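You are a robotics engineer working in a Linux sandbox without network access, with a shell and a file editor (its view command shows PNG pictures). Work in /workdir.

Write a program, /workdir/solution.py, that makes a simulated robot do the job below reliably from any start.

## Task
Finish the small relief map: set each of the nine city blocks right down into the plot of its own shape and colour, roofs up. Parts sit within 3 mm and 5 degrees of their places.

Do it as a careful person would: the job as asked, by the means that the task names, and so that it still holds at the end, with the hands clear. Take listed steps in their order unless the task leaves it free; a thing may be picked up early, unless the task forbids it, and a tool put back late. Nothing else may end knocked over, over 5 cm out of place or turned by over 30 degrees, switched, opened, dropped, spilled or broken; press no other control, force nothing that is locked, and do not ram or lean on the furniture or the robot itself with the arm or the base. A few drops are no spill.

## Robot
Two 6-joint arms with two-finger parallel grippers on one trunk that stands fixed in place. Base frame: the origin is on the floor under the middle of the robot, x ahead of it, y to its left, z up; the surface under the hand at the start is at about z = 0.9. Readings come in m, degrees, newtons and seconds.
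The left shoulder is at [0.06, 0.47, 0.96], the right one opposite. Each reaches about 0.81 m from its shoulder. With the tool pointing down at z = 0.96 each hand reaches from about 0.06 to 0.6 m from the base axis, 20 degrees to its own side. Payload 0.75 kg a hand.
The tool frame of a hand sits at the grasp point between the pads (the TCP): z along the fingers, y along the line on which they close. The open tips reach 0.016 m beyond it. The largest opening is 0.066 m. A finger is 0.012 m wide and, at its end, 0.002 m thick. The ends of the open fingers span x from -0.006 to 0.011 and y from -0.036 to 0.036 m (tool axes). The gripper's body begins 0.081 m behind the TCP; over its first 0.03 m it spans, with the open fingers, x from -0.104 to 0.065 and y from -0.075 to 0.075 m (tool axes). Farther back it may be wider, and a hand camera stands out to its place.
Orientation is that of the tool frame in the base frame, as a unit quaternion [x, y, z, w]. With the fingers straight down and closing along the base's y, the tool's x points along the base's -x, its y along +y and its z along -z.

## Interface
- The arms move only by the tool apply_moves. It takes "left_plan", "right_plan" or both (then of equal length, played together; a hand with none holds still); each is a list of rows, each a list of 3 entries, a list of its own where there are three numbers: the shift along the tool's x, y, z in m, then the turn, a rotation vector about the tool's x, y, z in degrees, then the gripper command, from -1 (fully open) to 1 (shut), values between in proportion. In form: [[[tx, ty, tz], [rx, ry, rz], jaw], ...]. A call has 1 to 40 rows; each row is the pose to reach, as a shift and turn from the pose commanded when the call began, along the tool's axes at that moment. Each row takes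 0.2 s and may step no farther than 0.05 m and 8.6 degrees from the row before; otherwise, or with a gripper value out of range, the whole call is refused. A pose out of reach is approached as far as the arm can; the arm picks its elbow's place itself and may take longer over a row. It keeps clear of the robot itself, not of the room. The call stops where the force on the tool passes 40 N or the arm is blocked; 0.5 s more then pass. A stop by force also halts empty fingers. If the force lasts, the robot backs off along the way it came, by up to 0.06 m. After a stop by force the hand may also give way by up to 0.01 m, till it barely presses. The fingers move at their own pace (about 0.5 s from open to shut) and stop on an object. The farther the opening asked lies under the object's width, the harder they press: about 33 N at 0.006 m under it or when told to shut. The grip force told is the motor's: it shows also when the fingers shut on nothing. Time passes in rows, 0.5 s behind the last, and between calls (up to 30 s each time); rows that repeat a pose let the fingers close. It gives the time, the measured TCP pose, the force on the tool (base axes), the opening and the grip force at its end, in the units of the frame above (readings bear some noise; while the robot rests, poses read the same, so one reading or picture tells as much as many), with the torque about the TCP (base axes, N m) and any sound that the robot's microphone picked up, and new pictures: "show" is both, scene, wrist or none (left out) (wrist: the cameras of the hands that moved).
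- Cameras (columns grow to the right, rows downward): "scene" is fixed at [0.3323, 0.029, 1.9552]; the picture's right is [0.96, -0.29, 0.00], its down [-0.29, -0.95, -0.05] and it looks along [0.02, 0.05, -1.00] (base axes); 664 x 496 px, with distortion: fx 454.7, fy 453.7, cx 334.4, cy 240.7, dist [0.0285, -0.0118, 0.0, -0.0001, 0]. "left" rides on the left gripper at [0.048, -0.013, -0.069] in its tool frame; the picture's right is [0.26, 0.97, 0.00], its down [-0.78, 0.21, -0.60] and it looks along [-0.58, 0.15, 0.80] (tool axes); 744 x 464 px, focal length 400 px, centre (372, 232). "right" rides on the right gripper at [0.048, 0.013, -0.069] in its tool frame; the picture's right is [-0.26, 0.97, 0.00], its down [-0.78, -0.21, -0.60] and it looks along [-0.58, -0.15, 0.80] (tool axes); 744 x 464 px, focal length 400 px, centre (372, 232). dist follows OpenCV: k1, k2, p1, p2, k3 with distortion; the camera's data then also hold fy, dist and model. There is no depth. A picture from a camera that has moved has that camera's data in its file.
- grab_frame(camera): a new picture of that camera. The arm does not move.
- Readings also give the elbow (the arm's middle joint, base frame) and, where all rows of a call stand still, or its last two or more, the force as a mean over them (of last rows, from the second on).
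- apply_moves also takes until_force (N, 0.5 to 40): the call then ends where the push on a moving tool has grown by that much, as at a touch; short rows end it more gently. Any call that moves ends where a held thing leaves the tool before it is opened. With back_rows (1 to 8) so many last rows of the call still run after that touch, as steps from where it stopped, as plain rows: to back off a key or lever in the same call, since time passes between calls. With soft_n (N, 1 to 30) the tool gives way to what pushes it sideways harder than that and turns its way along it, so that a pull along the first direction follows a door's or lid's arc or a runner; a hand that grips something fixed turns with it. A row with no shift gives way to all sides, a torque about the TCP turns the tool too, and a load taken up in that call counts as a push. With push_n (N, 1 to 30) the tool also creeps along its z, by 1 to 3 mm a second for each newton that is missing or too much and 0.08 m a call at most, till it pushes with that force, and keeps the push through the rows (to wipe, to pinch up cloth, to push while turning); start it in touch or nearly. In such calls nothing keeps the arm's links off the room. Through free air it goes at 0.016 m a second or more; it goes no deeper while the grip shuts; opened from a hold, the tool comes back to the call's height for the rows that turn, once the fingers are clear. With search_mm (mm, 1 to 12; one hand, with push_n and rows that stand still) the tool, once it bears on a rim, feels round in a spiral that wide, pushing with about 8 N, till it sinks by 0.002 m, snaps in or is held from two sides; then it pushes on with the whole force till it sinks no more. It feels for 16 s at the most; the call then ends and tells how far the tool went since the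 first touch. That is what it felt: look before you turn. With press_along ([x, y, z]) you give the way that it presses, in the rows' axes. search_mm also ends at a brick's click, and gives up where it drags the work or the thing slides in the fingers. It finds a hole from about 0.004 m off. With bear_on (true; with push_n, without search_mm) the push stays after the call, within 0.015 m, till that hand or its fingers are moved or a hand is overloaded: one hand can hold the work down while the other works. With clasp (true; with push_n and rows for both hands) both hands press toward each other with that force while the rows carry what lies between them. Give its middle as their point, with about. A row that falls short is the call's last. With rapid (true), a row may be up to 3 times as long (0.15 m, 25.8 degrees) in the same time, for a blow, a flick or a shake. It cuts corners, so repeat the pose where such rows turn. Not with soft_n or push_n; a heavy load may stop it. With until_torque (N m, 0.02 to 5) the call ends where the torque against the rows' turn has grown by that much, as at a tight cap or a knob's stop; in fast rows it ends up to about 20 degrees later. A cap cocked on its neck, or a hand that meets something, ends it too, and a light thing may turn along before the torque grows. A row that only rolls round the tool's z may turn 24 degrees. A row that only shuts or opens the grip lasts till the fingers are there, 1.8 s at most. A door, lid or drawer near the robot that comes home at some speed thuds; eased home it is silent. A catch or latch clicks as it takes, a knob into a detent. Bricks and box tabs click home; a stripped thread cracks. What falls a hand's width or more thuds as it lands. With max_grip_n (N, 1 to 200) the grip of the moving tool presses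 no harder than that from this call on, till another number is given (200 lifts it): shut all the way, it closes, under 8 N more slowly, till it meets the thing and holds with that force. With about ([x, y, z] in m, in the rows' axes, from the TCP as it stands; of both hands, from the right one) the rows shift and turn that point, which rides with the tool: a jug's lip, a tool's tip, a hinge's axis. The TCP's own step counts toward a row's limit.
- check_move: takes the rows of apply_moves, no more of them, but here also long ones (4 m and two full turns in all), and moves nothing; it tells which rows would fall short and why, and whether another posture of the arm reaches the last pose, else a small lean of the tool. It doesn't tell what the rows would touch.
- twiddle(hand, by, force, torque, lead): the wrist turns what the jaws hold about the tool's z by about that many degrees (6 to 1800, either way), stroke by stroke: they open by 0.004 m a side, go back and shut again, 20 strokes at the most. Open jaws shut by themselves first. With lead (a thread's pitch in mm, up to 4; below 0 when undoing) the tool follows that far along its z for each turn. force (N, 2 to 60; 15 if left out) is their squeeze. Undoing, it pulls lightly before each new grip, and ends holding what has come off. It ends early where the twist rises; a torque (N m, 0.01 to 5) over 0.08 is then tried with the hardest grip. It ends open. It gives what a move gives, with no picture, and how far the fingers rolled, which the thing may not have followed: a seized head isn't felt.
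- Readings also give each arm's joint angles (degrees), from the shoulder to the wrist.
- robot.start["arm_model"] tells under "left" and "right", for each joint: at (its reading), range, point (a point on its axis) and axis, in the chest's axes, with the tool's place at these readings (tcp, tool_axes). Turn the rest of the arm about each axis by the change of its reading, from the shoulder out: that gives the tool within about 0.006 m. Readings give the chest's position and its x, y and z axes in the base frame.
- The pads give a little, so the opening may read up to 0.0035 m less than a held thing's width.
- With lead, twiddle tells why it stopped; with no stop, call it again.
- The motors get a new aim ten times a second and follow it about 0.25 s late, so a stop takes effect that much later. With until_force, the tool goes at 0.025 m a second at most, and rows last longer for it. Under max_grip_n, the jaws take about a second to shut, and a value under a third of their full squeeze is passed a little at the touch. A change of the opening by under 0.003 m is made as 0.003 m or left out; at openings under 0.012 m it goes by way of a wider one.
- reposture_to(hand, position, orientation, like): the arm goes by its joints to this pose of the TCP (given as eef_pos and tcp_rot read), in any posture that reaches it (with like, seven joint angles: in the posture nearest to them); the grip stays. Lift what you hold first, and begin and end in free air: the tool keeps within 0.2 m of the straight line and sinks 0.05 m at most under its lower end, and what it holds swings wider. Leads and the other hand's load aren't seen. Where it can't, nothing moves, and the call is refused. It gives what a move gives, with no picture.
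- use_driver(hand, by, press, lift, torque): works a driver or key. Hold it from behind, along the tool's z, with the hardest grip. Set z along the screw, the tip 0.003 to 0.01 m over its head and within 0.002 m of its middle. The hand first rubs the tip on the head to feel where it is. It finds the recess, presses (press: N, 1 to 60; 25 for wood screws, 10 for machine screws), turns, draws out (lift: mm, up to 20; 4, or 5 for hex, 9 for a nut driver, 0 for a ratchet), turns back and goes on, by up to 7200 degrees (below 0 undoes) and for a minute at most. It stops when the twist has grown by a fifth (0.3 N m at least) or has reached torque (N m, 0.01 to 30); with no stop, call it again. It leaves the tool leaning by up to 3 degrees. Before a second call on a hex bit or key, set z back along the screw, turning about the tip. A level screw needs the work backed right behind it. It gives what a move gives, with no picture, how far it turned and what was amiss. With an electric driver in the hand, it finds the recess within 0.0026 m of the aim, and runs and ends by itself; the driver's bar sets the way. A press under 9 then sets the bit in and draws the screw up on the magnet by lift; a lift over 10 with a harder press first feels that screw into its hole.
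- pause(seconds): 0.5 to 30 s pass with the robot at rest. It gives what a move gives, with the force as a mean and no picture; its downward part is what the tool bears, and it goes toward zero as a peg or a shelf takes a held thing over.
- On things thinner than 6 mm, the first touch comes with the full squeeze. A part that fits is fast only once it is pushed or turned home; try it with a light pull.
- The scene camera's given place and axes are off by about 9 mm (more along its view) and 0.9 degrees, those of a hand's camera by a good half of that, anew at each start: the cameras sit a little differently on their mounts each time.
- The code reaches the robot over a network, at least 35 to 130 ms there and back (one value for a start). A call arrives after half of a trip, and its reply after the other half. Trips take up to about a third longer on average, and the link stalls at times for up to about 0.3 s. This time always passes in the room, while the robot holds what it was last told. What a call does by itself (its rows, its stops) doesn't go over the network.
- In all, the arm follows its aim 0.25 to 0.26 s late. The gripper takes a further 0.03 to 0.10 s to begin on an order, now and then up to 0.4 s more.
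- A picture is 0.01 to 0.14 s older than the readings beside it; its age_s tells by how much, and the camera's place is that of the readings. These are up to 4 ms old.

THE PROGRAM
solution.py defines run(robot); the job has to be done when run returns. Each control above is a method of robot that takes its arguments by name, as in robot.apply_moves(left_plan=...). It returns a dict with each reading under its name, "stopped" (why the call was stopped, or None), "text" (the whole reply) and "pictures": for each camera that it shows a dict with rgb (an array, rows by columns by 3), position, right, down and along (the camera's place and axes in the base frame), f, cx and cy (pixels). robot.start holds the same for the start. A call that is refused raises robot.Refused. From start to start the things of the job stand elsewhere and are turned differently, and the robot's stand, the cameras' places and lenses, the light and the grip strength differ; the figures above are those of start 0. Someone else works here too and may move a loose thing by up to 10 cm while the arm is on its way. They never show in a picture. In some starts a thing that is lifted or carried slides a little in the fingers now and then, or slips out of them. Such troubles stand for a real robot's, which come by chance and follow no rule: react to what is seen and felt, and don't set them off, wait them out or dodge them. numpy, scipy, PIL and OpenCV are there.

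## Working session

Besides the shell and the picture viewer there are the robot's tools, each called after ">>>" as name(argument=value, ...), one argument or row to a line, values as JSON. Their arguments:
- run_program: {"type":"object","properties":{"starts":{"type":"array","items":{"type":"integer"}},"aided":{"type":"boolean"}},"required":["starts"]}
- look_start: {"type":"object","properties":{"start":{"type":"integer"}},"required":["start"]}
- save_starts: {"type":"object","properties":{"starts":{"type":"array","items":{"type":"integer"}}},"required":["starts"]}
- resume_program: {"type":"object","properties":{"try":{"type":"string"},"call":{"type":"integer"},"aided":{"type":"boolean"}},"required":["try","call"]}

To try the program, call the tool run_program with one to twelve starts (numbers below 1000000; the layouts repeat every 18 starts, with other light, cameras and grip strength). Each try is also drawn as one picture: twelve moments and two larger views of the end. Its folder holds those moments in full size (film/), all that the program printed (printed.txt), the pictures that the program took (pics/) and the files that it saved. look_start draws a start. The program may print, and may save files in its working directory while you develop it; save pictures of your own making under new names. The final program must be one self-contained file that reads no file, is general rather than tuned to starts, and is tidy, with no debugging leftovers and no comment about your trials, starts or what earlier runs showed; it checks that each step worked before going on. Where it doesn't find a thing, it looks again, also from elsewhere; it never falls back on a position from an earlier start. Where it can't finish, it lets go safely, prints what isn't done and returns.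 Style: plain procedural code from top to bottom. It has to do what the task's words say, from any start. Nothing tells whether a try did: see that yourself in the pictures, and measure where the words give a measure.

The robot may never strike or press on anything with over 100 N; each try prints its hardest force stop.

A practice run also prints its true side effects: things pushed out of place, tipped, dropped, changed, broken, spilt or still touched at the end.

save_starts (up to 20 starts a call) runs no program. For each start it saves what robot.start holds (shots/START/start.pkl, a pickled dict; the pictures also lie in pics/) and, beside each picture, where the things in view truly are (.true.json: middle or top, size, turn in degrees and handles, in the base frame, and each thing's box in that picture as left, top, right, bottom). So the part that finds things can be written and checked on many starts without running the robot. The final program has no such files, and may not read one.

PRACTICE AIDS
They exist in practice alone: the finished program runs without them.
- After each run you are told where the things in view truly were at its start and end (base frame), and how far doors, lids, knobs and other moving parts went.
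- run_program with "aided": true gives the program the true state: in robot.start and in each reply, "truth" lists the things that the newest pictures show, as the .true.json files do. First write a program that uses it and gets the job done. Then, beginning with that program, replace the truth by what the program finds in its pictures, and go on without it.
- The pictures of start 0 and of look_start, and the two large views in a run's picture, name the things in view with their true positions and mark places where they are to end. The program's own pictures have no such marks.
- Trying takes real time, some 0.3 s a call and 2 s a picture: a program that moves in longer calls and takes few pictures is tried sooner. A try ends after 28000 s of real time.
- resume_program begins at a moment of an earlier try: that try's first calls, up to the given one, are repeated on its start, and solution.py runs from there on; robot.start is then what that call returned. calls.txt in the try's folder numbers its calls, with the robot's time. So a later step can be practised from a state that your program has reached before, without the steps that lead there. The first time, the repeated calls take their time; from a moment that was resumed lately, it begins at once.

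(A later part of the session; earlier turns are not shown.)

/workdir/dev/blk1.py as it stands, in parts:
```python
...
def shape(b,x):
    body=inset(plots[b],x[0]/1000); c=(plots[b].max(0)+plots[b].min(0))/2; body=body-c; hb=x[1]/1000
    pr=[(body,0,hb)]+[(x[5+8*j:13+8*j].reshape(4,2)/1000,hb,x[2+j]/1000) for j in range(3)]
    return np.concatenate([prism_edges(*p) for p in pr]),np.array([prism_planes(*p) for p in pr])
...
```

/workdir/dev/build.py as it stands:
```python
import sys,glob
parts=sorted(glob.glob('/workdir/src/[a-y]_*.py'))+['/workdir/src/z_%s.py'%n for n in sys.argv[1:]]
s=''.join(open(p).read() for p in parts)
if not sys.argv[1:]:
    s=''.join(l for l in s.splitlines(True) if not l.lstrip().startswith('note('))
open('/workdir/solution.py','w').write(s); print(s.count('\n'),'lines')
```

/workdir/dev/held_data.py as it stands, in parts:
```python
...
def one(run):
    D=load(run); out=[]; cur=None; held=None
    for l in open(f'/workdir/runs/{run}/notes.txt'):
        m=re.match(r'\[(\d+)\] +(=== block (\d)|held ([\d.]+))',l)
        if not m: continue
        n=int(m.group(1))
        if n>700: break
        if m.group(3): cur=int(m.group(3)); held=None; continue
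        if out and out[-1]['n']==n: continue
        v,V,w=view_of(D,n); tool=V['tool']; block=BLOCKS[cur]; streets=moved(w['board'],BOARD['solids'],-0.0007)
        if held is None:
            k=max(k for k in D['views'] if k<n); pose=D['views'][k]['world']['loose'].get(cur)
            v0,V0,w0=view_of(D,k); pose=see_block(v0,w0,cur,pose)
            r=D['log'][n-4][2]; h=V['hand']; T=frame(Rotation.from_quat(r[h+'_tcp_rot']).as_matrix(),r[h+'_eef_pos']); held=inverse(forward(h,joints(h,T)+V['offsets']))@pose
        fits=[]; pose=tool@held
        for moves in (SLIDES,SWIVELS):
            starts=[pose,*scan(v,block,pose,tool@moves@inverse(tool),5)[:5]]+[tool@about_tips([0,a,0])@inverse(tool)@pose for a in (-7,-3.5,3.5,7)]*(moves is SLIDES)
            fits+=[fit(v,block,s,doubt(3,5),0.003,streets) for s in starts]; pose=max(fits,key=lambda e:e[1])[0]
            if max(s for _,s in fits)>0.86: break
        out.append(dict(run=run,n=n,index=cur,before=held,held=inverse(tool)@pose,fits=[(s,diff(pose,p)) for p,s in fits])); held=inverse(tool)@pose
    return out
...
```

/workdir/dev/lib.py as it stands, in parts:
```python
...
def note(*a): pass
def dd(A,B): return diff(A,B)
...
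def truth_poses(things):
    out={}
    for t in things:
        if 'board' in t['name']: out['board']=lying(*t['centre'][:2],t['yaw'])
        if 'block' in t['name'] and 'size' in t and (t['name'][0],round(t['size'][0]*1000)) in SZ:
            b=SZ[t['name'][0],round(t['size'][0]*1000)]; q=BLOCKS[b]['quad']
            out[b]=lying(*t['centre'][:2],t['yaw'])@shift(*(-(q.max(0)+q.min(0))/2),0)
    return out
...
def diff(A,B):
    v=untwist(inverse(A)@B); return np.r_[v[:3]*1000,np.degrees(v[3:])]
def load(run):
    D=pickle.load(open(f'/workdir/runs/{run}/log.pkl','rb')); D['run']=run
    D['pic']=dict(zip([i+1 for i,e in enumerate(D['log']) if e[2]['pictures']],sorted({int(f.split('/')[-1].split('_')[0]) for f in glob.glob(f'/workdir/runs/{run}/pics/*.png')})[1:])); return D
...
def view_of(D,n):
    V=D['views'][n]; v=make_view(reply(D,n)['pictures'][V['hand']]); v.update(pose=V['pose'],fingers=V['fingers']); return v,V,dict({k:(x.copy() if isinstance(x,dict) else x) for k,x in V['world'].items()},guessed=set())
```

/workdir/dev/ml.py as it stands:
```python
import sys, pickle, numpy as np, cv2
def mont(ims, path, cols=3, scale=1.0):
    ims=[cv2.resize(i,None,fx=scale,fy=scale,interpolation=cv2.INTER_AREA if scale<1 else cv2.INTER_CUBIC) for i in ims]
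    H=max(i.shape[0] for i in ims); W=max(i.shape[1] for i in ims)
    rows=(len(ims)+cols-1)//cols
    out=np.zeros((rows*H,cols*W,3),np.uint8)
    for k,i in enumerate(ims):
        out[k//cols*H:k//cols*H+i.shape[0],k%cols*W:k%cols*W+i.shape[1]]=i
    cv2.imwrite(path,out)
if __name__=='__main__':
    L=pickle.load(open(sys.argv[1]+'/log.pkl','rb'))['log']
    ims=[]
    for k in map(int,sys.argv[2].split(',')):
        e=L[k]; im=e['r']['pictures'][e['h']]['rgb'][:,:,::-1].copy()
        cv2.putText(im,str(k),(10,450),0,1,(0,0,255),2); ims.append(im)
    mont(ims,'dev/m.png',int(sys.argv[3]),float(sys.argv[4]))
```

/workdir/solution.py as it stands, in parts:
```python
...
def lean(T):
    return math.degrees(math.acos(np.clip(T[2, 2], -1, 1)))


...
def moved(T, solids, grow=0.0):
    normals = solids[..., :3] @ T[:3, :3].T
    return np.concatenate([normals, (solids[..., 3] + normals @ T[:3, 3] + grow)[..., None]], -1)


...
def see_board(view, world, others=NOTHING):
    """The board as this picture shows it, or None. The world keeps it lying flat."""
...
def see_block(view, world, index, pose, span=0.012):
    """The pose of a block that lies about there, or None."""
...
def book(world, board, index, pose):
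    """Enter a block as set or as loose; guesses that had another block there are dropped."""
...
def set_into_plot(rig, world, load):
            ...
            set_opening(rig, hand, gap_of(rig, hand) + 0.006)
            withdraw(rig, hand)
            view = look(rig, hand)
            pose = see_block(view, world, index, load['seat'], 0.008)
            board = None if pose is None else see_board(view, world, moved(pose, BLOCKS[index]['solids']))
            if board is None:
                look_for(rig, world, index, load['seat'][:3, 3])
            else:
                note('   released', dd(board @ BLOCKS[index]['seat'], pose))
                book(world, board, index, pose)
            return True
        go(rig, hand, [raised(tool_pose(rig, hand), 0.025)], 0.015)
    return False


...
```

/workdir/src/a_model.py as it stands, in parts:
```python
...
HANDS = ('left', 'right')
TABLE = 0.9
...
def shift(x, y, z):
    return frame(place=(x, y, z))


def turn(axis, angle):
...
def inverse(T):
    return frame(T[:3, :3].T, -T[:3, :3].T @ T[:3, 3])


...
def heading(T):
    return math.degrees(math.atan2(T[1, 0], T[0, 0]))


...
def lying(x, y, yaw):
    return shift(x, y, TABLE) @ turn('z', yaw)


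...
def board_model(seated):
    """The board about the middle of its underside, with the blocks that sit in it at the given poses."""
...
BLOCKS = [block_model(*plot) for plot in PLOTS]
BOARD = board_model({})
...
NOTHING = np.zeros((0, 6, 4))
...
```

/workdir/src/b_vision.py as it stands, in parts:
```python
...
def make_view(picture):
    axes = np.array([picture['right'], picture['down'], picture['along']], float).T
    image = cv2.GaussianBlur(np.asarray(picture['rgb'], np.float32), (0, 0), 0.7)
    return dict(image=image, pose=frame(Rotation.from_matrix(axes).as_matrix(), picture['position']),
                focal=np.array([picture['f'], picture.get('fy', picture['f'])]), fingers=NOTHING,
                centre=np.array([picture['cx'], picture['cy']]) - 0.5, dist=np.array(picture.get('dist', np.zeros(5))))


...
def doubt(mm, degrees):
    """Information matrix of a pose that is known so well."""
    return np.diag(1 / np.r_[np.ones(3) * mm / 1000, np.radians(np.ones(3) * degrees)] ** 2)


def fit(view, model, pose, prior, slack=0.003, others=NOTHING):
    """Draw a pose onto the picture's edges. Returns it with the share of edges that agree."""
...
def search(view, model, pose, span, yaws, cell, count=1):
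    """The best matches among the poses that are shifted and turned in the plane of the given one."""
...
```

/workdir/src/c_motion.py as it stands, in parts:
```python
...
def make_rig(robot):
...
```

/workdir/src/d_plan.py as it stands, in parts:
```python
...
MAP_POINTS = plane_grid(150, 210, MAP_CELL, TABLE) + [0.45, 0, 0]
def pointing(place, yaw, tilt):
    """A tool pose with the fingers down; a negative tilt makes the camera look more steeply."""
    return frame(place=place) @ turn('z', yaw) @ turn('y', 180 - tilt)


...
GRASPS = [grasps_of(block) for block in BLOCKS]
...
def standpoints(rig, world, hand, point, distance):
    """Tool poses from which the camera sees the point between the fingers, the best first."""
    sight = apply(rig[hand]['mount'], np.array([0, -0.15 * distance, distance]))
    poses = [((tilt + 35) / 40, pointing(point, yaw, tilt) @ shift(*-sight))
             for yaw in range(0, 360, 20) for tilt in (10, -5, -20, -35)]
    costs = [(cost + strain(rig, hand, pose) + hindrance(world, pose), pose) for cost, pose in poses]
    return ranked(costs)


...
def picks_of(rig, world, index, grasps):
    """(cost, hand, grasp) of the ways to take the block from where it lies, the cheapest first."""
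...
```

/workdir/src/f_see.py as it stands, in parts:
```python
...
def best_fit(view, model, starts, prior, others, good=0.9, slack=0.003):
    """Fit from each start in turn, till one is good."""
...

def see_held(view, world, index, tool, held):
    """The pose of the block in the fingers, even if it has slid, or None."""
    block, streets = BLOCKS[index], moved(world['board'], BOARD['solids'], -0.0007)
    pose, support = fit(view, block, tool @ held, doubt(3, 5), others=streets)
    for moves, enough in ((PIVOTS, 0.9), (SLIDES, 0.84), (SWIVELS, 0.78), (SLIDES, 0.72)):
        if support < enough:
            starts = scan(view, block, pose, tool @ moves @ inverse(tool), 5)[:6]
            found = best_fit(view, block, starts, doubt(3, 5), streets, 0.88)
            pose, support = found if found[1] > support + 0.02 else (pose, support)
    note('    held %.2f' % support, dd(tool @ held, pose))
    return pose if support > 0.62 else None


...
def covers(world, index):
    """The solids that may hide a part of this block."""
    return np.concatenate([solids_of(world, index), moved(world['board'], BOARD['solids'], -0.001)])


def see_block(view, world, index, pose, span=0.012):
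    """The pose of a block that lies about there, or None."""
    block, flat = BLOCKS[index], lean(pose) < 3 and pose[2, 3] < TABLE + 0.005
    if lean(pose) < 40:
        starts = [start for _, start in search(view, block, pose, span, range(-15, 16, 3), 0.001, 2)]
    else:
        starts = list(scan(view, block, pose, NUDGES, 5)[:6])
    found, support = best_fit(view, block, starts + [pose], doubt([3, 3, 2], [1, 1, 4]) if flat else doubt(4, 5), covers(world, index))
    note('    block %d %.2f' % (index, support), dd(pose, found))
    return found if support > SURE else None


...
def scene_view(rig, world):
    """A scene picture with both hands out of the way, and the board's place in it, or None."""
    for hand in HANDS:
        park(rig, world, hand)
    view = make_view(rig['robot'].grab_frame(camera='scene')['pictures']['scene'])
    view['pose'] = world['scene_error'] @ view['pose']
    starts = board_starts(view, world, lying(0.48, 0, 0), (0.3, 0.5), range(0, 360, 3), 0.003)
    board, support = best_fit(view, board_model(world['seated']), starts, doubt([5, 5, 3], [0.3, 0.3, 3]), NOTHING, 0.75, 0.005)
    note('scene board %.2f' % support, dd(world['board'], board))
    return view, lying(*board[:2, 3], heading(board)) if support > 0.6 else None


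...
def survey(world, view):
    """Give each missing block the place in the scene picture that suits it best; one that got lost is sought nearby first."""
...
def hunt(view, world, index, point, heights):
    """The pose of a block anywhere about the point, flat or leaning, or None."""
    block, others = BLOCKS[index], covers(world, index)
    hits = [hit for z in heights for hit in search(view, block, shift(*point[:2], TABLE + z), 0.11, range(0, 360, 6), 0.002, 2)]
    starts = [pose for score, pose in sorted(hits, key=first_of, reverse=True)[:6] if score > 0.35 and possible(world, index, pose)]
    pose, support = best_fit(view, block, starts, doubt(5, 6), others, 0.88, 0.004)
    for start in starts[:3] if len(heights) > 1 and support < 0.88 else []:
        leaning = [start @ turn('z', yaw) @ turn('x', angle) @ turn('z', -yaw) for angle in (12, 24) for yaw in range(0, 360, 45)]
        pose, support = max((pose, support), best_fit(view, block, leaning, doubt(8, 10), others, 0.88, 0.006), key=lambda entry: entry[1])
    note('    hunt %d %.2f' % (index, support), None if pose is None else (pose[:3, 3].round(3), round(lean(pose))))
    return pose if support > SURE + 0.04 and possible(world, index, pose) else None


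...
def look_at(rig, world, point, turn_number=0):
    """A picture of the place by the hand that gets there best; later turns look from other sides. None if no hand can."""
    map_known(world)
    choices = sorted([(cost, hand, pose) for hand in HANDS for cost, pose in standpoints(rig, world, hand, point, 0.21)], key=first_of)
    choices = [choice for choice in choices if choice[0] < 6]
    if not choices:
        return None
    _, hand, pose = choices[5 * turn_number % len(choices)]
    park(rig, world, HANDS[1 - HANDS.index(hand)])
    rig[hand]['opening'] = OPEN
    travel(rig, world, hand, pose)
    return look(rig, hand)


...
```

View /workdir/dev/m.png

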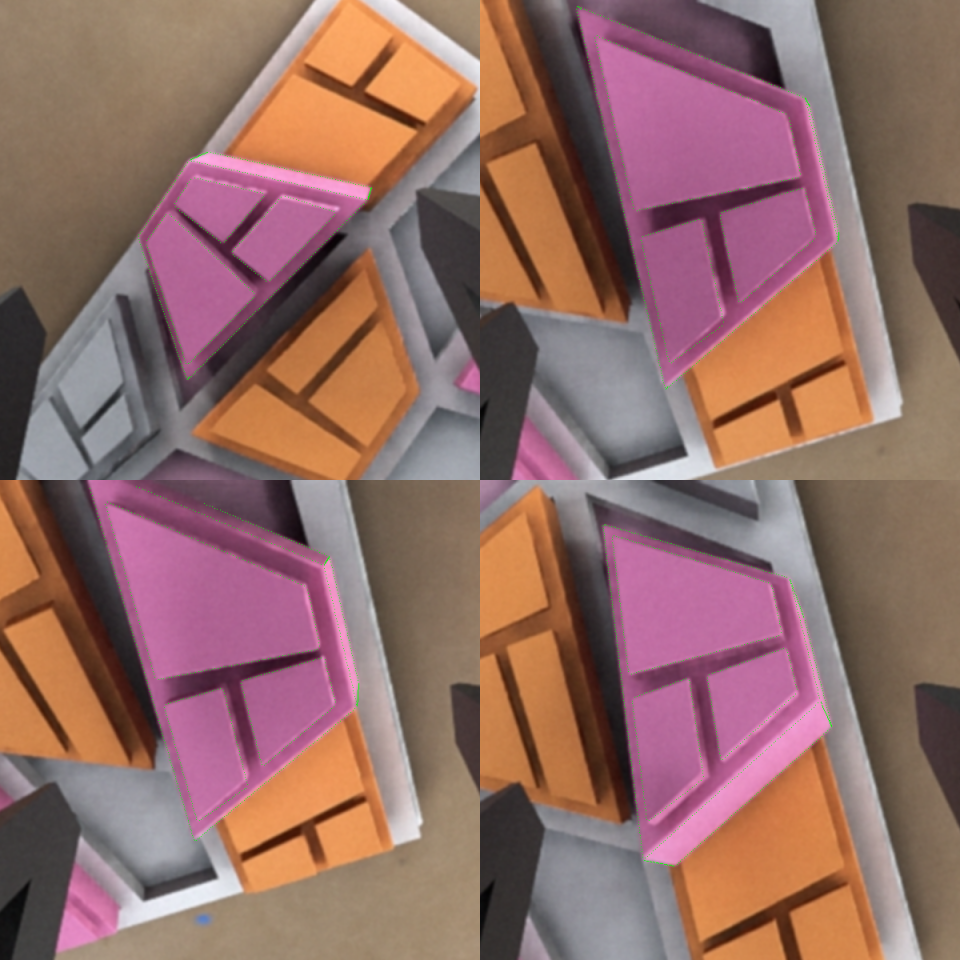

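```bash
cd /workdir && python - <<'E'
import re
def sub(f,a,b):
    s=open(f).read(); assert s.count(a)==1,(f,a,s.count(a)); open(f,'w').write(s.replace(a,b))
sub('src/f_see.py','''def see_held(''','''def rocked(view, block, start, best, others):
    """The best fit so far or, if that is in doubt, a clearly better one of a block that leans some way from this start."""
    if best[1] > 0.88:
        return best
    top = shift(0, 0, block['top'])
    starts = [start @ top @ turn('z', yaw) @ turn('x', angle) @ turn('z', -yaw) @ inverse(top)
              for angle in (10, 22) for yaw in range(0, 360, 45)]
    found = best_fit(view, block, starts, doubt(8, 10), others, 0.9, 0.005)
    return found if found[1] > best[1] + 0.03 else best


def see_held(''')
sub('src/f_see.py','''    found, support = best_fit(view, block, starts + [pose], doubt([3, 3, 2], [1, 1, 4]) if flat else doubt(4, 5), covers(world, index))
''','''    others = covers(world, index)
    best = best_fit(view, block, starts + [pose], doubt([3, 3, 2], [1, 1, 4]) if flat else doubt(4, 5), others)
    found, support = best if flat else rocked(view, block, best[0], best, others)
''')
sub('src/f_see.py','''    pose, support = best_fit(view, block, starts, doubt(5, 6), others, 0.88, 0.004)
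    for start in starts[:3] if len(heights) > 1 and support < 0.88 else []:
        leaning = [start @ turn('z', yaw) @ turn('x', angle) @ turn('z', -yaw) for angle in (12, 24) for yaw in range(0, 360, 45)]
        pose, support = max((pose, support), best_fit(view, block, leaning, doubt(8, 10), others, 0.88, 0.006), key=lambda entry: entry[1])
''','''    best = best_fit(view, block, starts, doubt(5, 6), others, 0.88, 0.004)
    for start in starts[:3] if len(heights) > 1 else []:
        best = rocked(view, block, start, best, others)
        best = rocked(view, block, best[0], best, others)
    pose, support = best
''')
sub('src/d_plan.py','''    poses = [((tilt + 35) / 40, pointing(point, yaw, tilt) @ shift(*-sight))
             for yaw in range(0, 360, 20) for tilt in (10, -5, -20, -35)]''','''    poses = [((tilt + 35) / 40 + 2 * (tilt > 10), pointing(point, yaw, tilt) @ shift(*-sight))
             for yaw in range(0, 360, 20) for tilt in (22, 10, -5, -20, -35)]''')
E
cat > dev/t2.py <<'E'
exec(open('/workdir/dev/lib.py').read())
D=load('015_start9')
class R: pass
rb=R(); rb.start=D['start']; rig=make_rig(rb)
z=np.zeros(MAP_POINTS.shape[:2],np.float32)
W=dict(board=lying(0.3,0.9,0),loose={},seated={},known=z,clutter=z,failed=[],stops=[])
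for x in np.arange(0.2,0.85,0.04):
    l='%.2f '%x
    for y in np.arange(0,0.6,0.06):
        cs=[min([c for h in HANDS for c,_ in standpoints(rig,W,h,np.array([x,y,0.92]),d)],default=99) for d in (0.21,0.17)]
        W['loose']={2:lying(x,y,30)}
        p=picks_of(rig,W,2,GRASPS[2])
        l+=' %4.1f/%4.1f|%4.1f '%(*cs,p[0][0] if p else 99)
    print(l)
E
python dev/t2.py
```

```text
0.20   0.0/ 0.0| 0.0   0.0/ 0.0| 0.0   0.0/ 0.0| 0.0   0.0/ 0.0| 0.0   0.0/ 0.0| 0.0   0.0/ 0.0| 0.0   0.0/ 0.0| 0.2   0.0/ 0.0| 0.3   0.0/ 0.0| 0.3   0.0/ 0.0| 0.2 
0.24   0.0/ 0.0| 0.0   0.0/ 0.0| 0.0   0.0/ 0.0| 0.0   0.0/ 0.0| 0.0   0.0/ 0.0| 0.0   0.0/ 0.0| 0.0   0.0/ 0.0| 0.0   0.0/ 0.0| 0.1   0.0/ 0.0| 0.1   0.0/ 0.0| 0.0 
0.28   0.0/ 0.0| 0.0   0.0/ 0.0| 0.0   0.0/ 0.0| 0.0   0.0/ 0.0| 0.0   0.0/ 0.0| 0.0   0.0/ 0.0| 0.0   0.0/ 0.0| 0.0   0.0/ 0.0| 0.0   0.0/ 0.0| 0.0   0.0/ 0.0| 0.0 
0.32   0.0/ 0.0| 0.0   0.0/ 0.0| 0.0   0.0/ 0.0| 0.0   0.0/ 0.0| 0.0   0.0/ 0.0| 0.0   0.0/ 0.0| 0.0   0.0/ 0.0| 0.0   0.0/ 0.0| 0.0   0.0/ 0.0| 0.0   0.0/ 0.0| 0.0 
0.36   0.0/ 0.0| 0.0   0.0/ 0.0| 0.0   0.0/ 0.0| 0.0   0.0/ 0.0| 0.0   0.0/ 0.0| 0.0   0.0/ 0.0| 0.0   0.0/ 0.0| 0.0   0.0/ 0.0| 0.0   0.0/ 0.0| 0.0   0.0/ 0.0| 0.0 
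0.40   0.0/ 0.0| 0.1   0.0/ 0.0| 0.0   0.0/ 0.0| 0.0   0.0/ 0.0| 0.0   0.0/ 0.0| 0.0   0.0/ 0.0| 0.0   0.0/ 0.0| 0.0   0.0/ 0.0| 0.0   0.0/ 0.0| 0.0   0.0/ 0.0| 0.0 
0.44   0.0/ 0.0| 0.3   0.0/ 0.0| 0.3   0.0/ 0.0| 0.0   0.0/ 0.0| 0.0   0.0/ 0.0| 0.0   0.0/ 0.0| 0.0   0.0/ 0.0| 0.0   0.0/ 0.0| 0.0   0.0/ 0.0| 0.0   0.0/ 0.0| 0.0 
0.48   0.0/ 0.0| 0.6   0.0/ 0.0| 1.1   0.0/ 0.0| 0.0   0.0/ 0.0| 0.0   0.0/ 0.0| 0.0   0.0/ 0.0| 0.0   0.0/ 0.0| 0.0   0.0/ 0.0| 0.0   0.0/ 0.0| 0.0   0.0/ 0.0| 0.0 
0.52   0.3/ 0.1| 1.0   0.0/ 0.0| 2.2   0.0/ 0.0| 0.5   0.0/ 0.0| 0.0   0.0/ 0.0| 0.0   0.0/ 0.0| 0.0   0.0/ 0.0| 0.0   0.0/ 0.0| 0.0   0.0/ 0.0| 0.0   0.0/ 0.0| 0.0 
0.56   3.6/ 1.0| 1.5   0.1/ 0.0| 5.9   0.0/ 0.0| 1.5   0.0/ 0.0| 0.3   0.0/ 0.0| 0.0   0.0/ 0.0| 0.0   0.0/ 0.0| 0.0   0.0/ 0.0| 0.0   0.0/ 0.0| 0.0   0.0/ 0.0| 0.0 
0.60   4.8/99.0| 2.5   0.8/ 0.4| 6.8   0.1/ 0.0| 5.5   0.0/ 0.0| 1.1   0.0/ 0.0| 0.3   0.0/ 0.0| 0.1   0.0/ 0.0| 0.0   0.0/ 0.0| 0.0   0.0/ 0.0| 0.0   0.0/ 0.0| 0.0 
0.64  99.0/99.0|99.0   4.3/99.0| 7.4   1.1/ 0.5| 6.8   0.1/ 0.0| 2.5   0.0/ 0.0| 1.1   0.0/ 0.0| 0.5   0.0/ 0.0| 0.3   0.0/ 0.0| 0.2   0.0/ 0.0| 0.2   0.0/ 0.0| 0.2 
0.68  99.0/99.0|99.0  99.0/99.0|99.0   4.5/99.0| 7.7   3.6/ 0.8| 6.7   0.3/ 0.1| 2.5   0.0/ 0.0| 1.4   0.0/ 0.0| 0.8   0.0/ 0.0| 0.7   0.0/ 0.0| 0.5   0.0/ 0.0| 0.5 
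0.72  99.0/99.0|99.0  99.0/99.0|99.0  99.0/99.0|99.0  99.0/99.0| 9.0   3.8/ 5.2| 6.9   1.0/ 0.5| 3.3   0.7/ 0.3| 1.9   0.4/ 0.2| 1.4   0.3/ 0.1| 1.3   0.3/ 0.1| 1.2 
0.76  99.0/99.0|99.0  99.0/99.0|99.0  99.0/99.0|99.0  99.0/99.0|99.0  99.0/99.0|12.1   8.0/99.0| 9.2   4.3/99.0| 6.7   4.0/99.0| 4.9   3.9/ 8.3| 2.5   4.0/99.0| 2.3 
0.80  99.0/99.0|99.0  99.0/99.0|99.0  99.0/99.0|99.0  99.0/99.0|99.0  99.0/99.0|99.0  99.0/99.0|99.0  99.0/99.0|99.0  99.0/99.0|99.0  99.0/99.0|10.9  99.0/99.0|99.0 
0.84  99.0/99.0|99.0  99.0/99.0|99.0  99.0/99.0|99.0  99.0/99.0|99.0  99.0/99.0|99.0  99.0/99.0|99.0  99.0/99.0|99.0  99.0/99.0|99.0  99.0/99.0|99.0  99.0/99.0|99.0 
```

```bash
cd /workdir && python - <<'E'
import re
def sub(f,a,b):
    s=open(f).read(); assert s.count(a)==1,(f,a,s.count(a)); open(f,'w').write(s.replace(a,b))
sub('src/d_plan.py','''    poses = [((tilt + 35) / 40 + 2 * (tilt > 10), pointing(point, yaw, tilt) @ shift(*-sight))
             for yaw in range(0, 360, 20) for tilt in (22, 10, -5, -20, -35)]''','''    leans = [(-35, 0), (-20, 0), (-5, 0), (10, 0), (10, 0.05), (10, 0.1)]
    poses = [((tilt + 35) / 40 + 60 * back, pointing(point - back * turn('z', yaw)[:3, 0], yaw, tilt) @ shift(*-sight))
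             for yaw in range(0, 360, 20) for tilt, back in leans]''')
sub('src/f_see.py','''    choices = [choice for choice in choices if choice[0] < 6]
''','''    choices = [choice for choice in choices if choice[0] < min(choices[0][0] + 5, 14)]
''')
E
sed -i 's/for d in (0.21,0.17)\]/for d in (0.21,)]/; s#%4.1f/%4.1f|%4.1f #%4.1f|%4.1f #; s/np.arange(0.2,0.85,0.04)/np.arange(0.52,0.88,0.03)/' dev/t2.py; python dev/t2.py
```

```text
0.52   0.3| 1.0   0.0| 2.2   0.0| 0.5   0.0| 0.0   0.0| 0.0   0.0| 0.0   0.0| 0.0   0.0| 0.0   0.0| 0.0   0.0| 0.0 
0.55   1.3| 1.4   0.0| 5.6   0.0| 1.1   0.0| 0.3   0.0| 0.0   0.0| 0.0   0.0| 0.0   0.0| 0.0   0.0| 0.0   0.0| 0.0 
0.58   7.2| 1.9   0.3| 6.8   0.0| 2.3   0.0| 0.6   0.0| 0.2   0.0| 0.0   0.0| 0.0   0.0| 0.0   0.0| 0.0   0.0| 0.0 
0.61   7.5| 3.3   1.4| 6.9   0.2| 5.7   0.0| 1.4   0.0| 0.5   0.0| 0.2   0.0| 0.0   0.0| 0.0   0.0| 0.0   0.0| 0.0 
0.64  13.9|99.0   7.2| 7.4   1.1| 6.8   0.1| 2.5   0.0| 1.1   0.0| 0.5   0.0| 0.3   0.0| 0.2   0.0| 0.2   0.0| 0.2 
0.67  99.0|99.0   7.9|99.0   7.2| 7.3   1.1| 6.4   0.1| 2.1   0.0| 1.1   0.0| 0.7   0.0| 0.4   0.0| 0.3   0.0| 0.3 
0.70  99.0|99.0  99.0|99.0   7.8|10.0   7.2| 7.5   1.1| 6.3   0.2| 2.0   0.2| 1.3   0.1| 0.9   0.0| 0.8   0.0| 0.8 
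0.73  99.0|99.0  99.0|99.0  99.0|99.0   7.8| 9.8   7.2| 7.8   5.3| 6.4   1.3| 2.2   0.8| 1.7   0.5| 1.4   0.6| 1.4 
0.76  99.0|99.0  99.0|99.0  99.0|99.0  99.0|99.0   8.0|12.1   7.4| 9.2   7.3| 6.7   7.2| 4.9   7.2| 2.5   7.2| 2.3 
0.79  99.0|99.0  99.0|99.0  99.0|99.0  99.0|99.0  99.0|99.0  99.0|99.0   8.3|10.8   7.9| 9.6   7.7| 8.5   7.8|11.3 
0.82  99.0|99.0  99.0|99.0  99.0|99.0  99.0|99.0  99.0|99.0  99.0|99.0  99.0|99.0  99.0|99.0  99.0|99.0  99.0|99.0 
0.85  99.0|99.0  99.0|99.0  99.0|99.0  99.0|99.0  99.0|99.0  99.0|99.0  99.0|99.0  99.0|99.0  99.0|99.0  99.0|99.0 
```

```bash
cd /workdir && ls shots | wc -l && cat > dev/t2.py <<'E'
exec(open('/workdir/dev/lib.py').read())
import os
for s in sorted(map(int,os.listdir('shots'))):
    st=pickle.load(open(f'shots/{s}/start.pkl','rb')); tr=truth_poses(json.load(open(f'shots/{s}/pics/000_scene.true.json'))['things'])
    l='%d'%s
    for zs,tl in ((3,0.3),(25,0.3),(25,1)):
        v=make_view(st['pictures']['scene'])
        c=search(v,BOARD,tr['board'],0.05,range(-6,7,3),0.003); T,sup=fit(v,BOARD,c[0][1],doubt([5,5,zs],[tl,tl,3]),0.005)
        dz=T[2,3]-TABLE
        if zs>3:
            slide = shift(*v['pose'][:3, 2] * (TABLE - T[2, 3]) / v['pose'][2, 2]); v['pose'],T=slide@v['pose'],slide@T
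        v['pose']=tr['board']@inverse(lying(*T[:2,3],heading(T)))@v['pose']
        e=[];ss=[]
        for b in range(9):
            if b not in tr: continue
            sc,p=search(v,BLOCKS[b],tr[b],0.02,range(-8,9,4),0.002)[0]
            p,su=fit(v,BLOCKS[b],p,doubt([3,3,1],[.3,.3,5])); e.append(np.linalg.norm((p-tr[b])[:2,3])*1000); ss.append(su)
        l+='   | sup %.2f dz %5.1f err %4.1f %4.1f %.2f'%(sup,dz*1000,np.mean(e),np.max(e),np.mean(ss))
    print(l)
E
python dev/t2.py
```

```text
18
0   | sup 0.99 dz  -0.5 err  2.3  3.5 0.67   | sup 0.99 dz  -1.8 err  2.1  3.3 0.67   | sup 0.99 dz  -1.8 err  2.1  3.3 0.67
1   | sup 0.96 dz  -1.2 err  0.9  1.8 0.73   | sup 0.96 dz  -2.5 err  1.2  2.1 0.72   | sup 0.96 dz  -2.0 err  1.1  2.2 0.72
2   | sup 0.95 dz  -0.6 err  1.4  2.9 0.74   | sup 0.94 dz  -1.6 err  1.3  2.7 0.74   | sup 0.94 dz  -1.7 err  1.2  2.6 0.74
3   | sup 0.90 dz  -2.4 err  2.3  4.5 0.65   | sup 0.89 dz  -5.8 err  1.6  3.4 0.65   | sup 0.89 dz  -5.8 err  1.6  3.4 0.65
4   | sup 0.98 dz  -1.9 err  1.5  2.0 0.71   | sup 0.98 dz  -6.1 err  0.3  0.7 0.72   | sup 0.99 dz  -4.8 err  0.4  1.3 0.72
5   | sup 0.95 dz   3.4 err  2.2  4.0 0.67   | sup 0.99 dz  11.0 err  1.1  2.4 0.67   | sup 0.99 dz  11.0 err  1.1  2.4 0.67
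6   | sup 0.98 dz  -0.0 err  1.8  2.6 0.71   | sup 0.98 dz  -0.1 err  1.8  2.6 0.71   | sup 0.98 dz   0.3 err  1.7  2.5 0.71
7   | sup 0.95 dz   0.3 err  1.2  2.3 0.67   | sup 0.95 dz   1.0 err  1.1  2.1 0.67   | sup 0.96 dz   1.0 err  1.1  2.1 0.67
8   | sup 0.98 dz  -1.4 err  1.9  4.0 0.68   | sup 0.97 dz  -4.1 err  1.9  3.8 0.69   | sup 0.97 dz  -3.4 err  1.9  3.9 0.69
9   | sup 0.77 dz   5.0 err  5.7  7.4 0.71   | sup 0.98 dz  22.9 err  1.6  2.6 0.71   | sup 0.98 dz  21.7 err  1.6  2.7 0.71
10   | sup 0.98 dz  -2.7 err  2.5  4.5 0.66   | sup 0.97 dz -10.0 err  0.7  1.3 0.67   | sup 0.97 dz  -9.7 err  0.7  1.4 0.67
11   | sup 0.99 dz  -0.4 err  2.0  2.4 0.65   | sup 0.99 dz  -0.9 err  1.8  2.4 0.66   | sup 0.99 dz  -0.8 err  1.8  2.3 0.66
12   | sup 0.92 dz   0.8 err  1.8  2.7 0.69   | sup 0.92 dz   2.4 err  1.6  2.3 0.69   | sup 0.92 dz   2.6 err  1.6  2.3 0.69
13   | sup 0.97 dz  -0.2 err  1.8  2.8 0.70   | sup 0.97 dz  -0.5 err  1.8  2.8 0.69   | sup 0.97 dz  -0.2 err  1.8  2.8 0.69
14   | sup 0.97 dz  -6.7 err  4.0  6.0 0.72   | sup 0.99 dz -13.8 err  1.0  1.6 0.74   | sup 0.99 dz -13.6 err  0.9  1.6 0.74
15   | sup 0.91 dz   3.1 err  2.1  3.9 0.67   | sup 0.93 dz   8.8 err  1.0  1.8 0.67   | sup 0.93 dz   8.8 err  1.0  1.8 0.67
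16   | sup 0.91 dz  -3.3 err  3.9  6.3 0.74   | sup 0.93 dz -12.6 err  1.8  2.5 0.75   | sup 0.93 dz -11.6 err  1.7  2.3 0.75
17   | sup 0.92 dz  -2.2 err  2.9  5.6 0.64   | sup 0.93 dz  -7.4 err  1.9  3.8 0.65   | sup 0.93 dz  -7.4 err  1.9  3.8 0.65
```

```bash
cd /workdir && python - <<'E'
import re
def sub(f,a,b):
    s=open(f).read(); assert s.count(a)==1,(f,a,s.count(a)); open(f,'w').write(s.replace(a,b))
sub('src/f_see.py','''    board, support = best_fit(view, board_model(world['seated']), starts, doubt([5, 5, 3], [0.3, 0.3, 3]), NOTHING, 0.75, 0.005)
    note('scene board %.2f' % support, dd(world['board'], board))
    return view, lying(*board[:2, 3], heading(board)) if support > 0.6 else None
''','''    board, support = best_fit(view, board_model(world['seated']), starts, doubt([5, 5, 25], [0.5, 0.5, 3]), NOTHING, 0.75, 0.007)
    note('scene board %.2f' % support, dd(world['board'], board))
    if support < 0.55:
        return view, None
    onto_table = shift(*view['pose'][:3, 2] * (TABLE - board[2, 3]) / view['pose'][2, 2])
    view['pose'] = onto_table @ view['pose']
    return view, lying(*(onto_table @ board)[:2, 3], heading(board))
''')
E
cat > dev/t2.py <<'E'
exec(open('/workdir/dev/lib.py').read())
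import os, multiprocessing
cv2.setNumThreads(1)
def park(*a): pass
class R: pass
def one(s):
    global note
    st=pickle.load(open(f'shots/{s}/start.pkl','rb')); tr=truth_poses(json.load(open(f'shots/{s}/pics/000_scene.true.json'))['things'])
    l='%d'%s; N=[]; note=lambda *a:N.append(a[0])
    for e in (0,-0.045,0.045):
        p=dict(st['pictures']['scene']); p['position']=np.array(p['position'])+e*np.array(p['along'])
        rb=R(); rb.grab_frame=lambda camera:dict(pictures=dict(scene=p))
        W=dict(board=lying(0.48,0,0),scene_error=np.eye(4),seated={},loose={},guessed=set(),empty=[])
        N.clear(); v,b=scene_view(dict(robot=rb),W)
        l+=' | %s %s'%(N[0][-4:],None if b is None else diff(tr['board'],b)[[0,1,5]].round(0))
        if b is not None:
            W['board']=tr['board']; v['pose']=tr['board']@inverse(b)@v['pose']; survey(W,v)
            l+=' %d %.1f'%(len(W['loose']),max(np.linalg.norm((W['loose'][k]-tr[k])[:2,3])*1000 for k in W['loose'] if k in tr))
    return l
with multiprocessing.Pool(2) as p:
    for l in p.imap(one,range(18)): print(l,flush=True)
E
OMP_NUM_THREADS=1 python dev/t2.py
```

```text
0 | 0.99 [ 1.  4. -1.] 9 3.2 | 0.98 [ 1.  4. -1.] 9 2.8 | 0.98 [ 1.  4. -1.] 9 3.6
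1 | 0.96 [22. -5.  2.] 9 2.0 | 0.95 [23. -5.  2.] 9 2.0 | 0.96 [22. -5.  2.] 9 1.9
2 | 0.94 [ 1.  2. -1.] 9 2.7 | 0.94 [ 1.  2. -1.] 9 2.6 | 0.95 [ 1.  2. -1.] 9 2.9
3 | 0.89 [-6.  6.  1.] 9 3.6 | 0.88 [-7.  6.  1.] 9 3.5 | 0.89 [-6.  6.  1.] 9 3.5
4 | 0.99 [-14.  -8.  -0.] 9 1.1 | 0.96 [-14.  -8.  -0.] 9 2.0 | 0.97 [-14.  -8.  -0.] 9 3.7
5 | 0.99 [17. -0. -0.] 9 2.7 | 0.99 [17. -0. -0.] 9 2.0 | 0.99 [17. -0. -0.] 9 2.9
6 | 0.98 [-11.   8.   0.] 9 2.7 | 0.97 [-11.   8.   0.] 9 2.8 | 0.98 [-11.   8.   0.] 9 2.7
7 | 0.95 [-16. -16.  -0.] 9 2.2 | 0.95 [-16. -17.  -0.] 9 2.3 | 0.96 [-17. -16.  -0.] 9 2.2
8 | 0.97 [11. 11.  0.] 9 3.6 | 0.96 [11. 11.  0.] 9 3.6 | 0.98 [11. 11.  0.] 9 4.1
9 | 0.98 [  6. -19.   0.] 9 2.7 | 0.39 None | 0.99 [  6. -19.   0.] 9 3.3
10 | 0.97 [-6. 12.  0.] 9 1.2 | 0.96 [-6. 12.  0.] 9 1.5 | 0.98 [-6. 11.  0.] 9 3.0
11 | 0.99 [-2.  5. -1.] 9 2.7 | 0.99 [-2.  5. -1.] 9 2.7 | 0.99 [-2.  5. -1.] 9 2.7
12 | 0.92 [  7. -18.   0.] 9 2.4 | 0.91 [  7. -18.   0.] 9 3.1 | 0.94 [  7. -18.   0.] 9 2.9
13 | 0.97 [-6.  9.  1.] 9 3.4 | 0.96 [-6.  9.  1.] 9 3.1 | 0.97 [-6.  9.  1.] 9 3.5
14 | 0.99 [-7.  0.  1.] 9 1.5 | 0.99 [-7.  0.  1.] 9 1.3 | 0.99 [-7.  0.  1.] 9 1.7
15 | 0.94 [-8. 22. -0.] 9 1.6 | 0.93 [-8. 22. -0.] 9 1.8 | 0.94 [-8. 22. -0.] 9 2.0
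16 | 0.93 [ 3. -2.  0.] 9 2.3 | 0.93 [ 3. -2.  0.] 9 3.1 | 0.90 [ 4. -3.  0.] 9 3.6
17 | 0.93 [ 3. 16. -0.] 9 4.0 | 0.93 [ 3. 16. -0.] 9 3.2 | 0.93 [ 3. 16. -0.] 9 4.2
```

```bash
cd /workdir && grep -n "onto_table\|def rocked\|leans = \|choices\[0\]\[0\]" src/*.py && python dev/build.py dev && cp solution.py dev/sol_v6.py
cat > dev/t2.py <<'E'
exec(open('/workdir/dev/lib.py').read())
import re,os,multiprocessing
cv2.setNumThreads(1)
def one(run):
    global note
    try: D=load(run)
    except Exception as e: return run+' -'
    L=open(f'runs/{run}/notes.txt').read().split('\n'); out=[]; N=[]
    for i,l in enumerate(L):
        if 'released' in l:
            n=int(l[1:l.index(']')]); m=[x for x in L[i-4:i] if x.startswith('[%d]     block'%n)]
            if not m or n not in D.get('views',{}): continue
            b=int(m[0].split()[2]); old=float(m[0].split()[3])
            v,V,W=view_of(D,n); seat=W['board']@BLOCKS[b]['seat']; note=lambda *a:N.append(a[0])
            p=see_block(v,W,b,seat,0.008); new=float(N[-1].split()[-1])
            if p is None: out.append((n,b,old,new,None)); continue
            board=see_board(v,W,moved(p,BLOCKS[b]['solids'])); book(W,board,b,p)
            if abs(new-old)>0.02 or b not in W['seated']: out.append((n,b,old,new,b in W['seated'],round(lean(p),1)))
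    return '%s %s'%(run,out)
runs=[r for r in sorted(os.listdir('runs')) if r[:3]>='010']
with multiprocessing.Pool(2) as p:
    for l in p.imap(one,runs): print(l,flush=True)
E
OMP_NUM_THREADS=1 timeout 560 python dev/t2.py
```

```text
src/d_plan.py:183:    leans = [(-35, 0), (-20, 0), (-5, 0), (10, 0), (10, 0.05), (10, 0.1)]
src/f_see.py:24:def rocked(view, block, start, best, others):
src/f_see.py:125:    onto_table = shift(*view['pose'][:3, 2] * (TABLE - board[2, 3]) / view['pose'][2, 2])
src/f_see.py:126:    view['pose'] = onto_table @ view['pose']
src/f_see.py:127:    return view, lying(*(onto_table @ board)[:2, 3], heading(board))
src/f_see.py:201:    choices = [choice for choice in choices if choice[0] < min(choices[0][0] + 5, 14)]
1560 lines
010_start0 []
010_start10 []
010_start11 []
010_start12 [(253, 3, 0.84, 0.95, True, 0.9), (497, 7, 0.8, 0.88, True, 1.5)]
010_start13 []
010_start14 []
010_start15 []
010_start3 []
010_start5 []
010_start6 []
010_start8 []
010_start9 []
011_start5 -
012_start16 []
012_start17 []
012_start29 []
012_start5 []
013_start0 [(118, 7, 0.84, 0.84, False, 5.6), (263, 5, 0.87, 0.9, True, 2.2)]
013_start12 [(129, 2, 0.83, 0.92, False, 8.7)]
013_start3 [(97, 4, 0.89, 0.89, False, 7.0)]
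013_start7 [(131, 4, 0.96, 0.96, False, 6.1)]
014_start0 []
014_start12 []
014_start3 []
014_start7 []
015_start15 [(354, 6, 0.91, 0.9, False, 8.3)]
015_start2 []
015_start3 []
015_start9 []
```

```bash
cd /workdir && OMP_NUM_THREADS=1 timeout 570 python dev/t_plan.py 18 54 | cut -c1-260
```

```text
18 2s 1L10/0(0.0)e62 5L10/0(0.0)e62 0R10/0(0.0)e74 4R28/0(1.0)e68 2R28/0(1.0)e51 6R-10/0(1.1)e50 3L35/0(2.9)e41 7L28/0(3.1)e41 8R10/0(4.8)> 8L28/0(0.8)e60
19 7s 8R10/0(0.0)e76 4R10/0(0.0)e67 2R10/0(0.0)e94 0R10/0(0.2)e56 1L10/0(4.2)> 1R10/0(0.2)e77 5L10/0(4.1)> 5R10/0(0.1)e85 7L28/0(5.1)> 7R20/0(0.2)e67 6R20/0(5.2)e43 3L10/0(6.9)> 3R35/0(2.9)e40
20 12s 8R10/0(0.0)e111 0R10/0(0.0)e65 2R10/0(0.0)e77 4R0/0(0.1)e83 1R0/0(2.6)e70 5L10/0(4.5)> 5R10/0(0.5)e100 7L20/0(4.8)> 7R20/0(0.3)e108 3L10/0(6.0)> 3R10/0(2.0)e55 6R10/0(35.7)> 6R35/0(31.7)e108
21 11s 8R10/0(0.0)e80 4R10/0(0.1)e68 2R10/0(0.1)e58 0R20/0(0.3)e65 1R0/0(0.4)e65 6R28/0(0.6)e80 7L10/0(4.1)> 7R10/0(0.0)e77 5L20/0(4.7)> 5R10/0(0.0)e71 3L10/0(36.5)> 3R-10/0(32.5)e98
22 8s 8R10/0(0.0)e89 2R10/0(0.0)e80 4R10/0(0.0)e80 0R20/0(0.2)e61 1R-10/0(1.2)e65 7L28/0(1.4)e62 3L35/0(2.3)e44 5L10/0(4.1)> 5R10/0(0.1)e91 6R28/0r(10.0)> 6R10/0(0.0)e78
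23 7s 8R10/0(0.0)e80 2R10/0(0.1)e57 4R20/0(0.2)e60 7L20/0(0.3)e59 3L28/0(0.6)e64 5L10/0(4.0)> 5R10/0(0.0)e69 6R20/0(4.3)> 6L10/0(0.0)e66 1L10/0(4.7)> 1R28/0(0.7)e59 0R28/0(6.2)e30
24 7s 8R10/0(0.0)e84 4R20/0(0.2)e69 3L20/0(0.3)e57 7L20/0(0.4)e55 0R28/0(1.2)e49 6R-20/0(2.1)e46 1L10/0(5.4)> 1R35/0(1.4)e81 5L10/0(5.3)> 5R35/0(1.3)e102 2R28/11r(9.3)> 2R10/0(0.0)e72
25 6s 6R10/0(0.0)e64 8R10/0(0.0)e94 4R10/0(0.0)e68 2R10/0(0.0)e84 0R10/0(0.0)e59 1R10/0(0.5)e54 7L35/0(1.2)e57 5L10/0(4.0)> 5R10/0(0.0)e95 3L10/0(4.0)> 3R10/0(0.0)e73
26 9s 8R10/0(0.0)e93 4R10/0(0.0)e66 2R10/0(0.0)e89 1R10/0(1.9)e54 0R-20/0(2.0)e69 3R40/0(2.6)e92 5L10/0(4.1)> 5R10/0(0.0)e99 7L-10/0(4.8)> 7R10/0(0.0)e95 6R35/0(5.2)> 6R10/0(0.0)e81
27 5s 8R10/0(0.1)e58 3L28/0(0.7)e73 7L10/0(1.2)e56 4R35/0(1.8)e52 5L28/0(3.9)e34 1L35/0(4.5)e41 0R10/0(6.0)> 0L35/0(2.0)e54 6R35/0(7.6)> 6L35/0(1.9)e94 2R40/9r(11.6)> 2R28/0(1.2)e50
28 5s 8R10/0(0.0)e74 4R10/0(0.0)e64 2R10/0(0.1)e67 0R28/0(1.1)e52 7L40/0(2.3)e50 6R35/0(4.2)e85 1L10/0(4.2)> 1R20/0(0.2)e60 5L10/0(4.2)> 5R20/0(0.2)e87 3L10/0(4.4)> 3R20/0(0.4)e56
29 7s 8R10/0(0.0)e73 4R10/0(0.0)e62 3L10/0(0.1)e58 6R20/0(0.2)e87 1L20/0(0.2)e64 0R20/0(2.9)e33 7L10/0(4.9)> 7R28/0(0.9)e63 5L10/0(4.9)> 5R28/0(0.9)e64 2R28/0(6.0)> 2L28/0(1.1)e51
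30 7s 4R10/0(0.0)e64 0R10/0(0.0)e65 8R20/0(0.2)e66 2R28/0(1.6)e47 6R35/0(2.7)e112 3L10/0(4.1)> 3R10/0(0.0)e63 1L10/0(4.3)> 1R20/0(0.3)e59 7L20/0(4.8)> 7R10/0(0.1)e76 5L10/0(4.8)> 5R20/0(0.6)e53
31 5s 8R10/0(0.0)e81 4R10/0(0.0)e83 0R10/0(0.0)e76 1R20/0(0.3)e74 3L28/0(0.9)e53 2R-10/0(1.7)e50 6R35/0(2.7)e77 5L10/0(4.1)> 5R10/0(0.1)e69 7L-10/0(4.9)> 7R10/0(0.1)e95
32 5s 8R10/0(0.0)e63 2R20/0(0.3)e59 7L28/0(0.8)e56 4R28/0(1.3)e68 6R28/0(3.6)e68 3L28/0(5.1)e42 1L10/0(5.2)> 1R35/0(1.2)e58 5L10/0(4.7)> 5R28/0(0.6)e81 0R28/0(6.9)> 0L40/0(2.2)e48
33 7s 4R10/0(0.0)e66 0R10/0(0.0)e91 2R-10/0(0.5)e65 6R28/0(0.7)e63 8R28/0(2.5)e45 1L0/0(4.8)> 1R20/0(0.3)e87 3L10/0(4.3)> 3R20/0(0.3)e92 5L35/0(7.2)> 5R20/0(0.3)e60 7L40/15r(14.2)> 7R20/0(0.6)e52
34 5s 0R10/0(0.0)e93 4R10/0(0.0)e67 2R10/0(0.0)e60 5L20/0(0.5)e54 6R0/0(0.7)e53 1L28/0(0.9)e54 8R28/0(1.5)e48 3L10/0(4.3)> 3R20/0(0.3)e93 7L10/0(4.5)> 7R20/0(0.3)e58
35 12s 6R10/0(0.0)e91 4R10/0(0.0)e82 8R20/0(0.2)e65 0R20/0(0.2)e70 1L-20/0(3.3)e38 3L10/0(4.8)> 3R28/0(0.7)e102 7R35/0(7.0)> 7R10/0(0.0)e75 2R10/-12r(9.3)> 2R-10/0(0.5)e61 5L10/-12r(9.7)> 5R28/0(0.7)e82
36 3s 7L10/0(0.0)e69 8R10/0(0.0)e74 3L10/0(0.0)e69 4R28/0(0.6)e64 5L28/0(0.9)e52 6R28/0(1.1)e51 2R-20/0(1.3)e63 1L35/0(1.3)e56 0R10/0(4.8)> 0L28/0(0.8)e61
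37 6s 8R10/0(0.0)e75 0R10/0(0.0)e64 2R10/0(0.0)e96 4R10/0(0.1)e70 1R28/0(1.0)e97 6R-20/0(2.8)e43 5L10/0(4.1)> 5R10/0(0.1)e67 7L20/0(4.5)> 7R20/0(0.2)e67 3L10/0(4.9)> 3R28/0(0.9)e53
38 5s 8R10/0(0.0)e109 2R10/0(0.0)e74 4R10/0(0.0)e69 0R10/0(0.0)e61 5R40/0(3.1)e114 1R0/0(3.9)e68 3L10/0(5.0)> 3R-10/0(1.0)e72 7L28/0(5.1)> 7R20/0(0.3)e104 6R35/0(15.8)e105
39 8s 2R10/0(0.0)e89 8R0/0(0.1)e78 4R0/0(0.1)e72 0R0/0(0.1)e62 1R0/0(0.5)e83 3R28/0(0.8)e66 6R-10/0(2.3)e43 7L10/0(4.4)> 7R0/0(0.2)e57 5L28/0(4.9)> 5R10/0(0.0)e79
40 5s 4R10/0(0.0)e84 0R10/0(0.0)e107 2R0/0(0.2)e57 8R20/0(0.2)e64 5L20/0(0.2)e60 1R20/0(0.6)e56 3L10/0(4.2)> 3R20/0(0.2)e105 7L0/0(4.5)> 7R20/0(0.2)e82 6R10/0(4.8)e87
41 10s 8R10/0(0.0)e65 4R20/0(0.2)e63 2R20/0(0.2)e64 7L20/0(0.3)e57 1R35/0(1.2)e63 5L10/0(4.4)> 5R20/0(0.4)e78 0R10/0(4.9)> 0L28/0(0.9)e53 3L35/0(5.9)> 3L20/0(0.7)e50 6R28/-11r(9.4)> 6L10/0(0.0)e66
42 7s 4R10/0(0.0)e67 0R10/0(0.0)e92 6R10/0(0.1)e75 8R28/0(0.8)e55 5L35/0(1.4)e52 1L35/0(1.8)e58 3L10/0(5.0)> 3R28/0(1.0)e93 7L-10/0(5.4)> 7R28/0(0.9)e77 2R28/0r(10.0)> 2R20/0(0.2)e63
43 3s 8R10/0(0.0)e71 4R10/0(0.0)e98 0R10/0(0.0)e117 2R10/0(0.0)e90 1R10/0(0.2)e105 5L28/0(0.8)e55 3R35/0(1.4)e126 6R0/0(3.1)e91 7L-10/0(4.5)> 7R10/0(0.0)e87
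44 4s 4R10/0(0.0)e68 0R10/0(0.0)e110 2R10/0(0.0)e80 1R20/0(0.3)e105 3R28/0(1.1)e114 8R28/0(3.6)e78 5L10/0(4.0)> 5R10/0(0.0)e71 7L10/0(4.2)> 7R10/0(0.0)e78 6R40/0(4.2)e107
45 6s 5L10/0(0.0)e63 0R10/0(0.0)e65 1L10/0(0.1)e59 4R35/0(1.2)e59 6R35/0(1.5)e53 7L10/0(5.3)> 7L35/0(1.3)e55 8R10/0(5.8)> 8L35/0(1.8)e73 3L35/0(6.0)> 3R20/0(0.2)e62 2R35/0(7.7)> 2L40/0(2.1)e99
46 4s 8R10/0(0.0)e87 4R10/0(0.1)e58 2R10/0(0.1)e63 7L35/0(1.6)e51 0R28/0(2.0)e45 3L40/0(2.9)e44 1L10/0(4.5)> 1R20/0(0.5)e55 5L10/0(4.4)> 5R20/0(0.3)e84 6R35/0(13.2)e81
47 5s 0R10/0(0.0)e71 2R10/0(0.0)e85 5L20/0(0.2)e64 4R0/0(0.3)e54 8R20/0(0.5)e53 1L40/0(2.2)e50 3L40/0(4.2)e37 7L10/0(4.3)> 7L20/0(0.3)e59 6R-20/0(7.0)> 6L28/0(1.6)e47
48 7s 8R10/0(0.0)e65 2R10/0(0.0)e73 4R10/0(0.0)e62 0R10/0(0.0)e59 1L10/0(4.2)> 1R10/0(0.2)e77 5L10/0(4.2)> 5R20/0(0.2)e86 3L10/0(5.3)> 3R28/0(1.3)e49 7L28/0(5.5)> 7R20/0(0.3)e56 6R28/0(6.4)> 6R28/0(1.6)e46
49 5s 8R10/0(0.0)e81 4R10/0(0.0)e86 0R10/0(0.0)e83 2R20/0(0.2)e66 6R28/0(0.6)e80 1R10/0(1.2)e48 3L-20/0(3.4)e38 5L10/0(4.1)> 5R10/0(0.1)e69 7L20/0(4.6)> 7R10/0(0.1)e78
50 4s 0R10/0(0.0)e82 2R20/0(0.2)e62 4R20/0(0.2)e60 5L20/0(0.4)e62 1L28/0(0.7)e59 6R28/0(1.0)e51 3L10/0(6.2)> 3R28/0(0.7)e91 8R28/0(5.3)> 8L28/0(0.6)e63 7L0/0(6.6)> 7L40/0(2.3)e52
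51 5s 8R10/0(0.0)e84 4R10/0(0.0)e70 2R0/0(0.4)e55 1R20/0(0.5)e59 6R28/0(0.7)e87 0R-20/0(2.6)e43 3R40/0(3.2)e95 5L28/0(5.2)> 5R20/0(0.2)e62 7L40/0(6.4)> 7R20/0(0.2)e64
52 5s 4R10/0(0.0)e68 0R10/0(0.0)e93 6R10/0(0.1)e76 2R20/0(0.2)e64 1L20/0(0.5)e52 5L28/0(0.7)e57 8R28/0(0.8)e56 3L10/0(4.1)> 3R10/0(0.1)e83 7L20/0(4.5)> 7R20/0(0.2)e70
53 4s 6R10/0(0.0)e66 8R10/0(0.0)e81 4R10/0(0.0)e74 0R20/0(0.4)e56 2R10/0(1.0)e59 7L35/0(1.3)e64 3L28/0(2.6)e42 1L10/0(4.5)> 1R20/0(0.5)e73 5L20/0(4.6)> 5R20/0(0.3)e96
```

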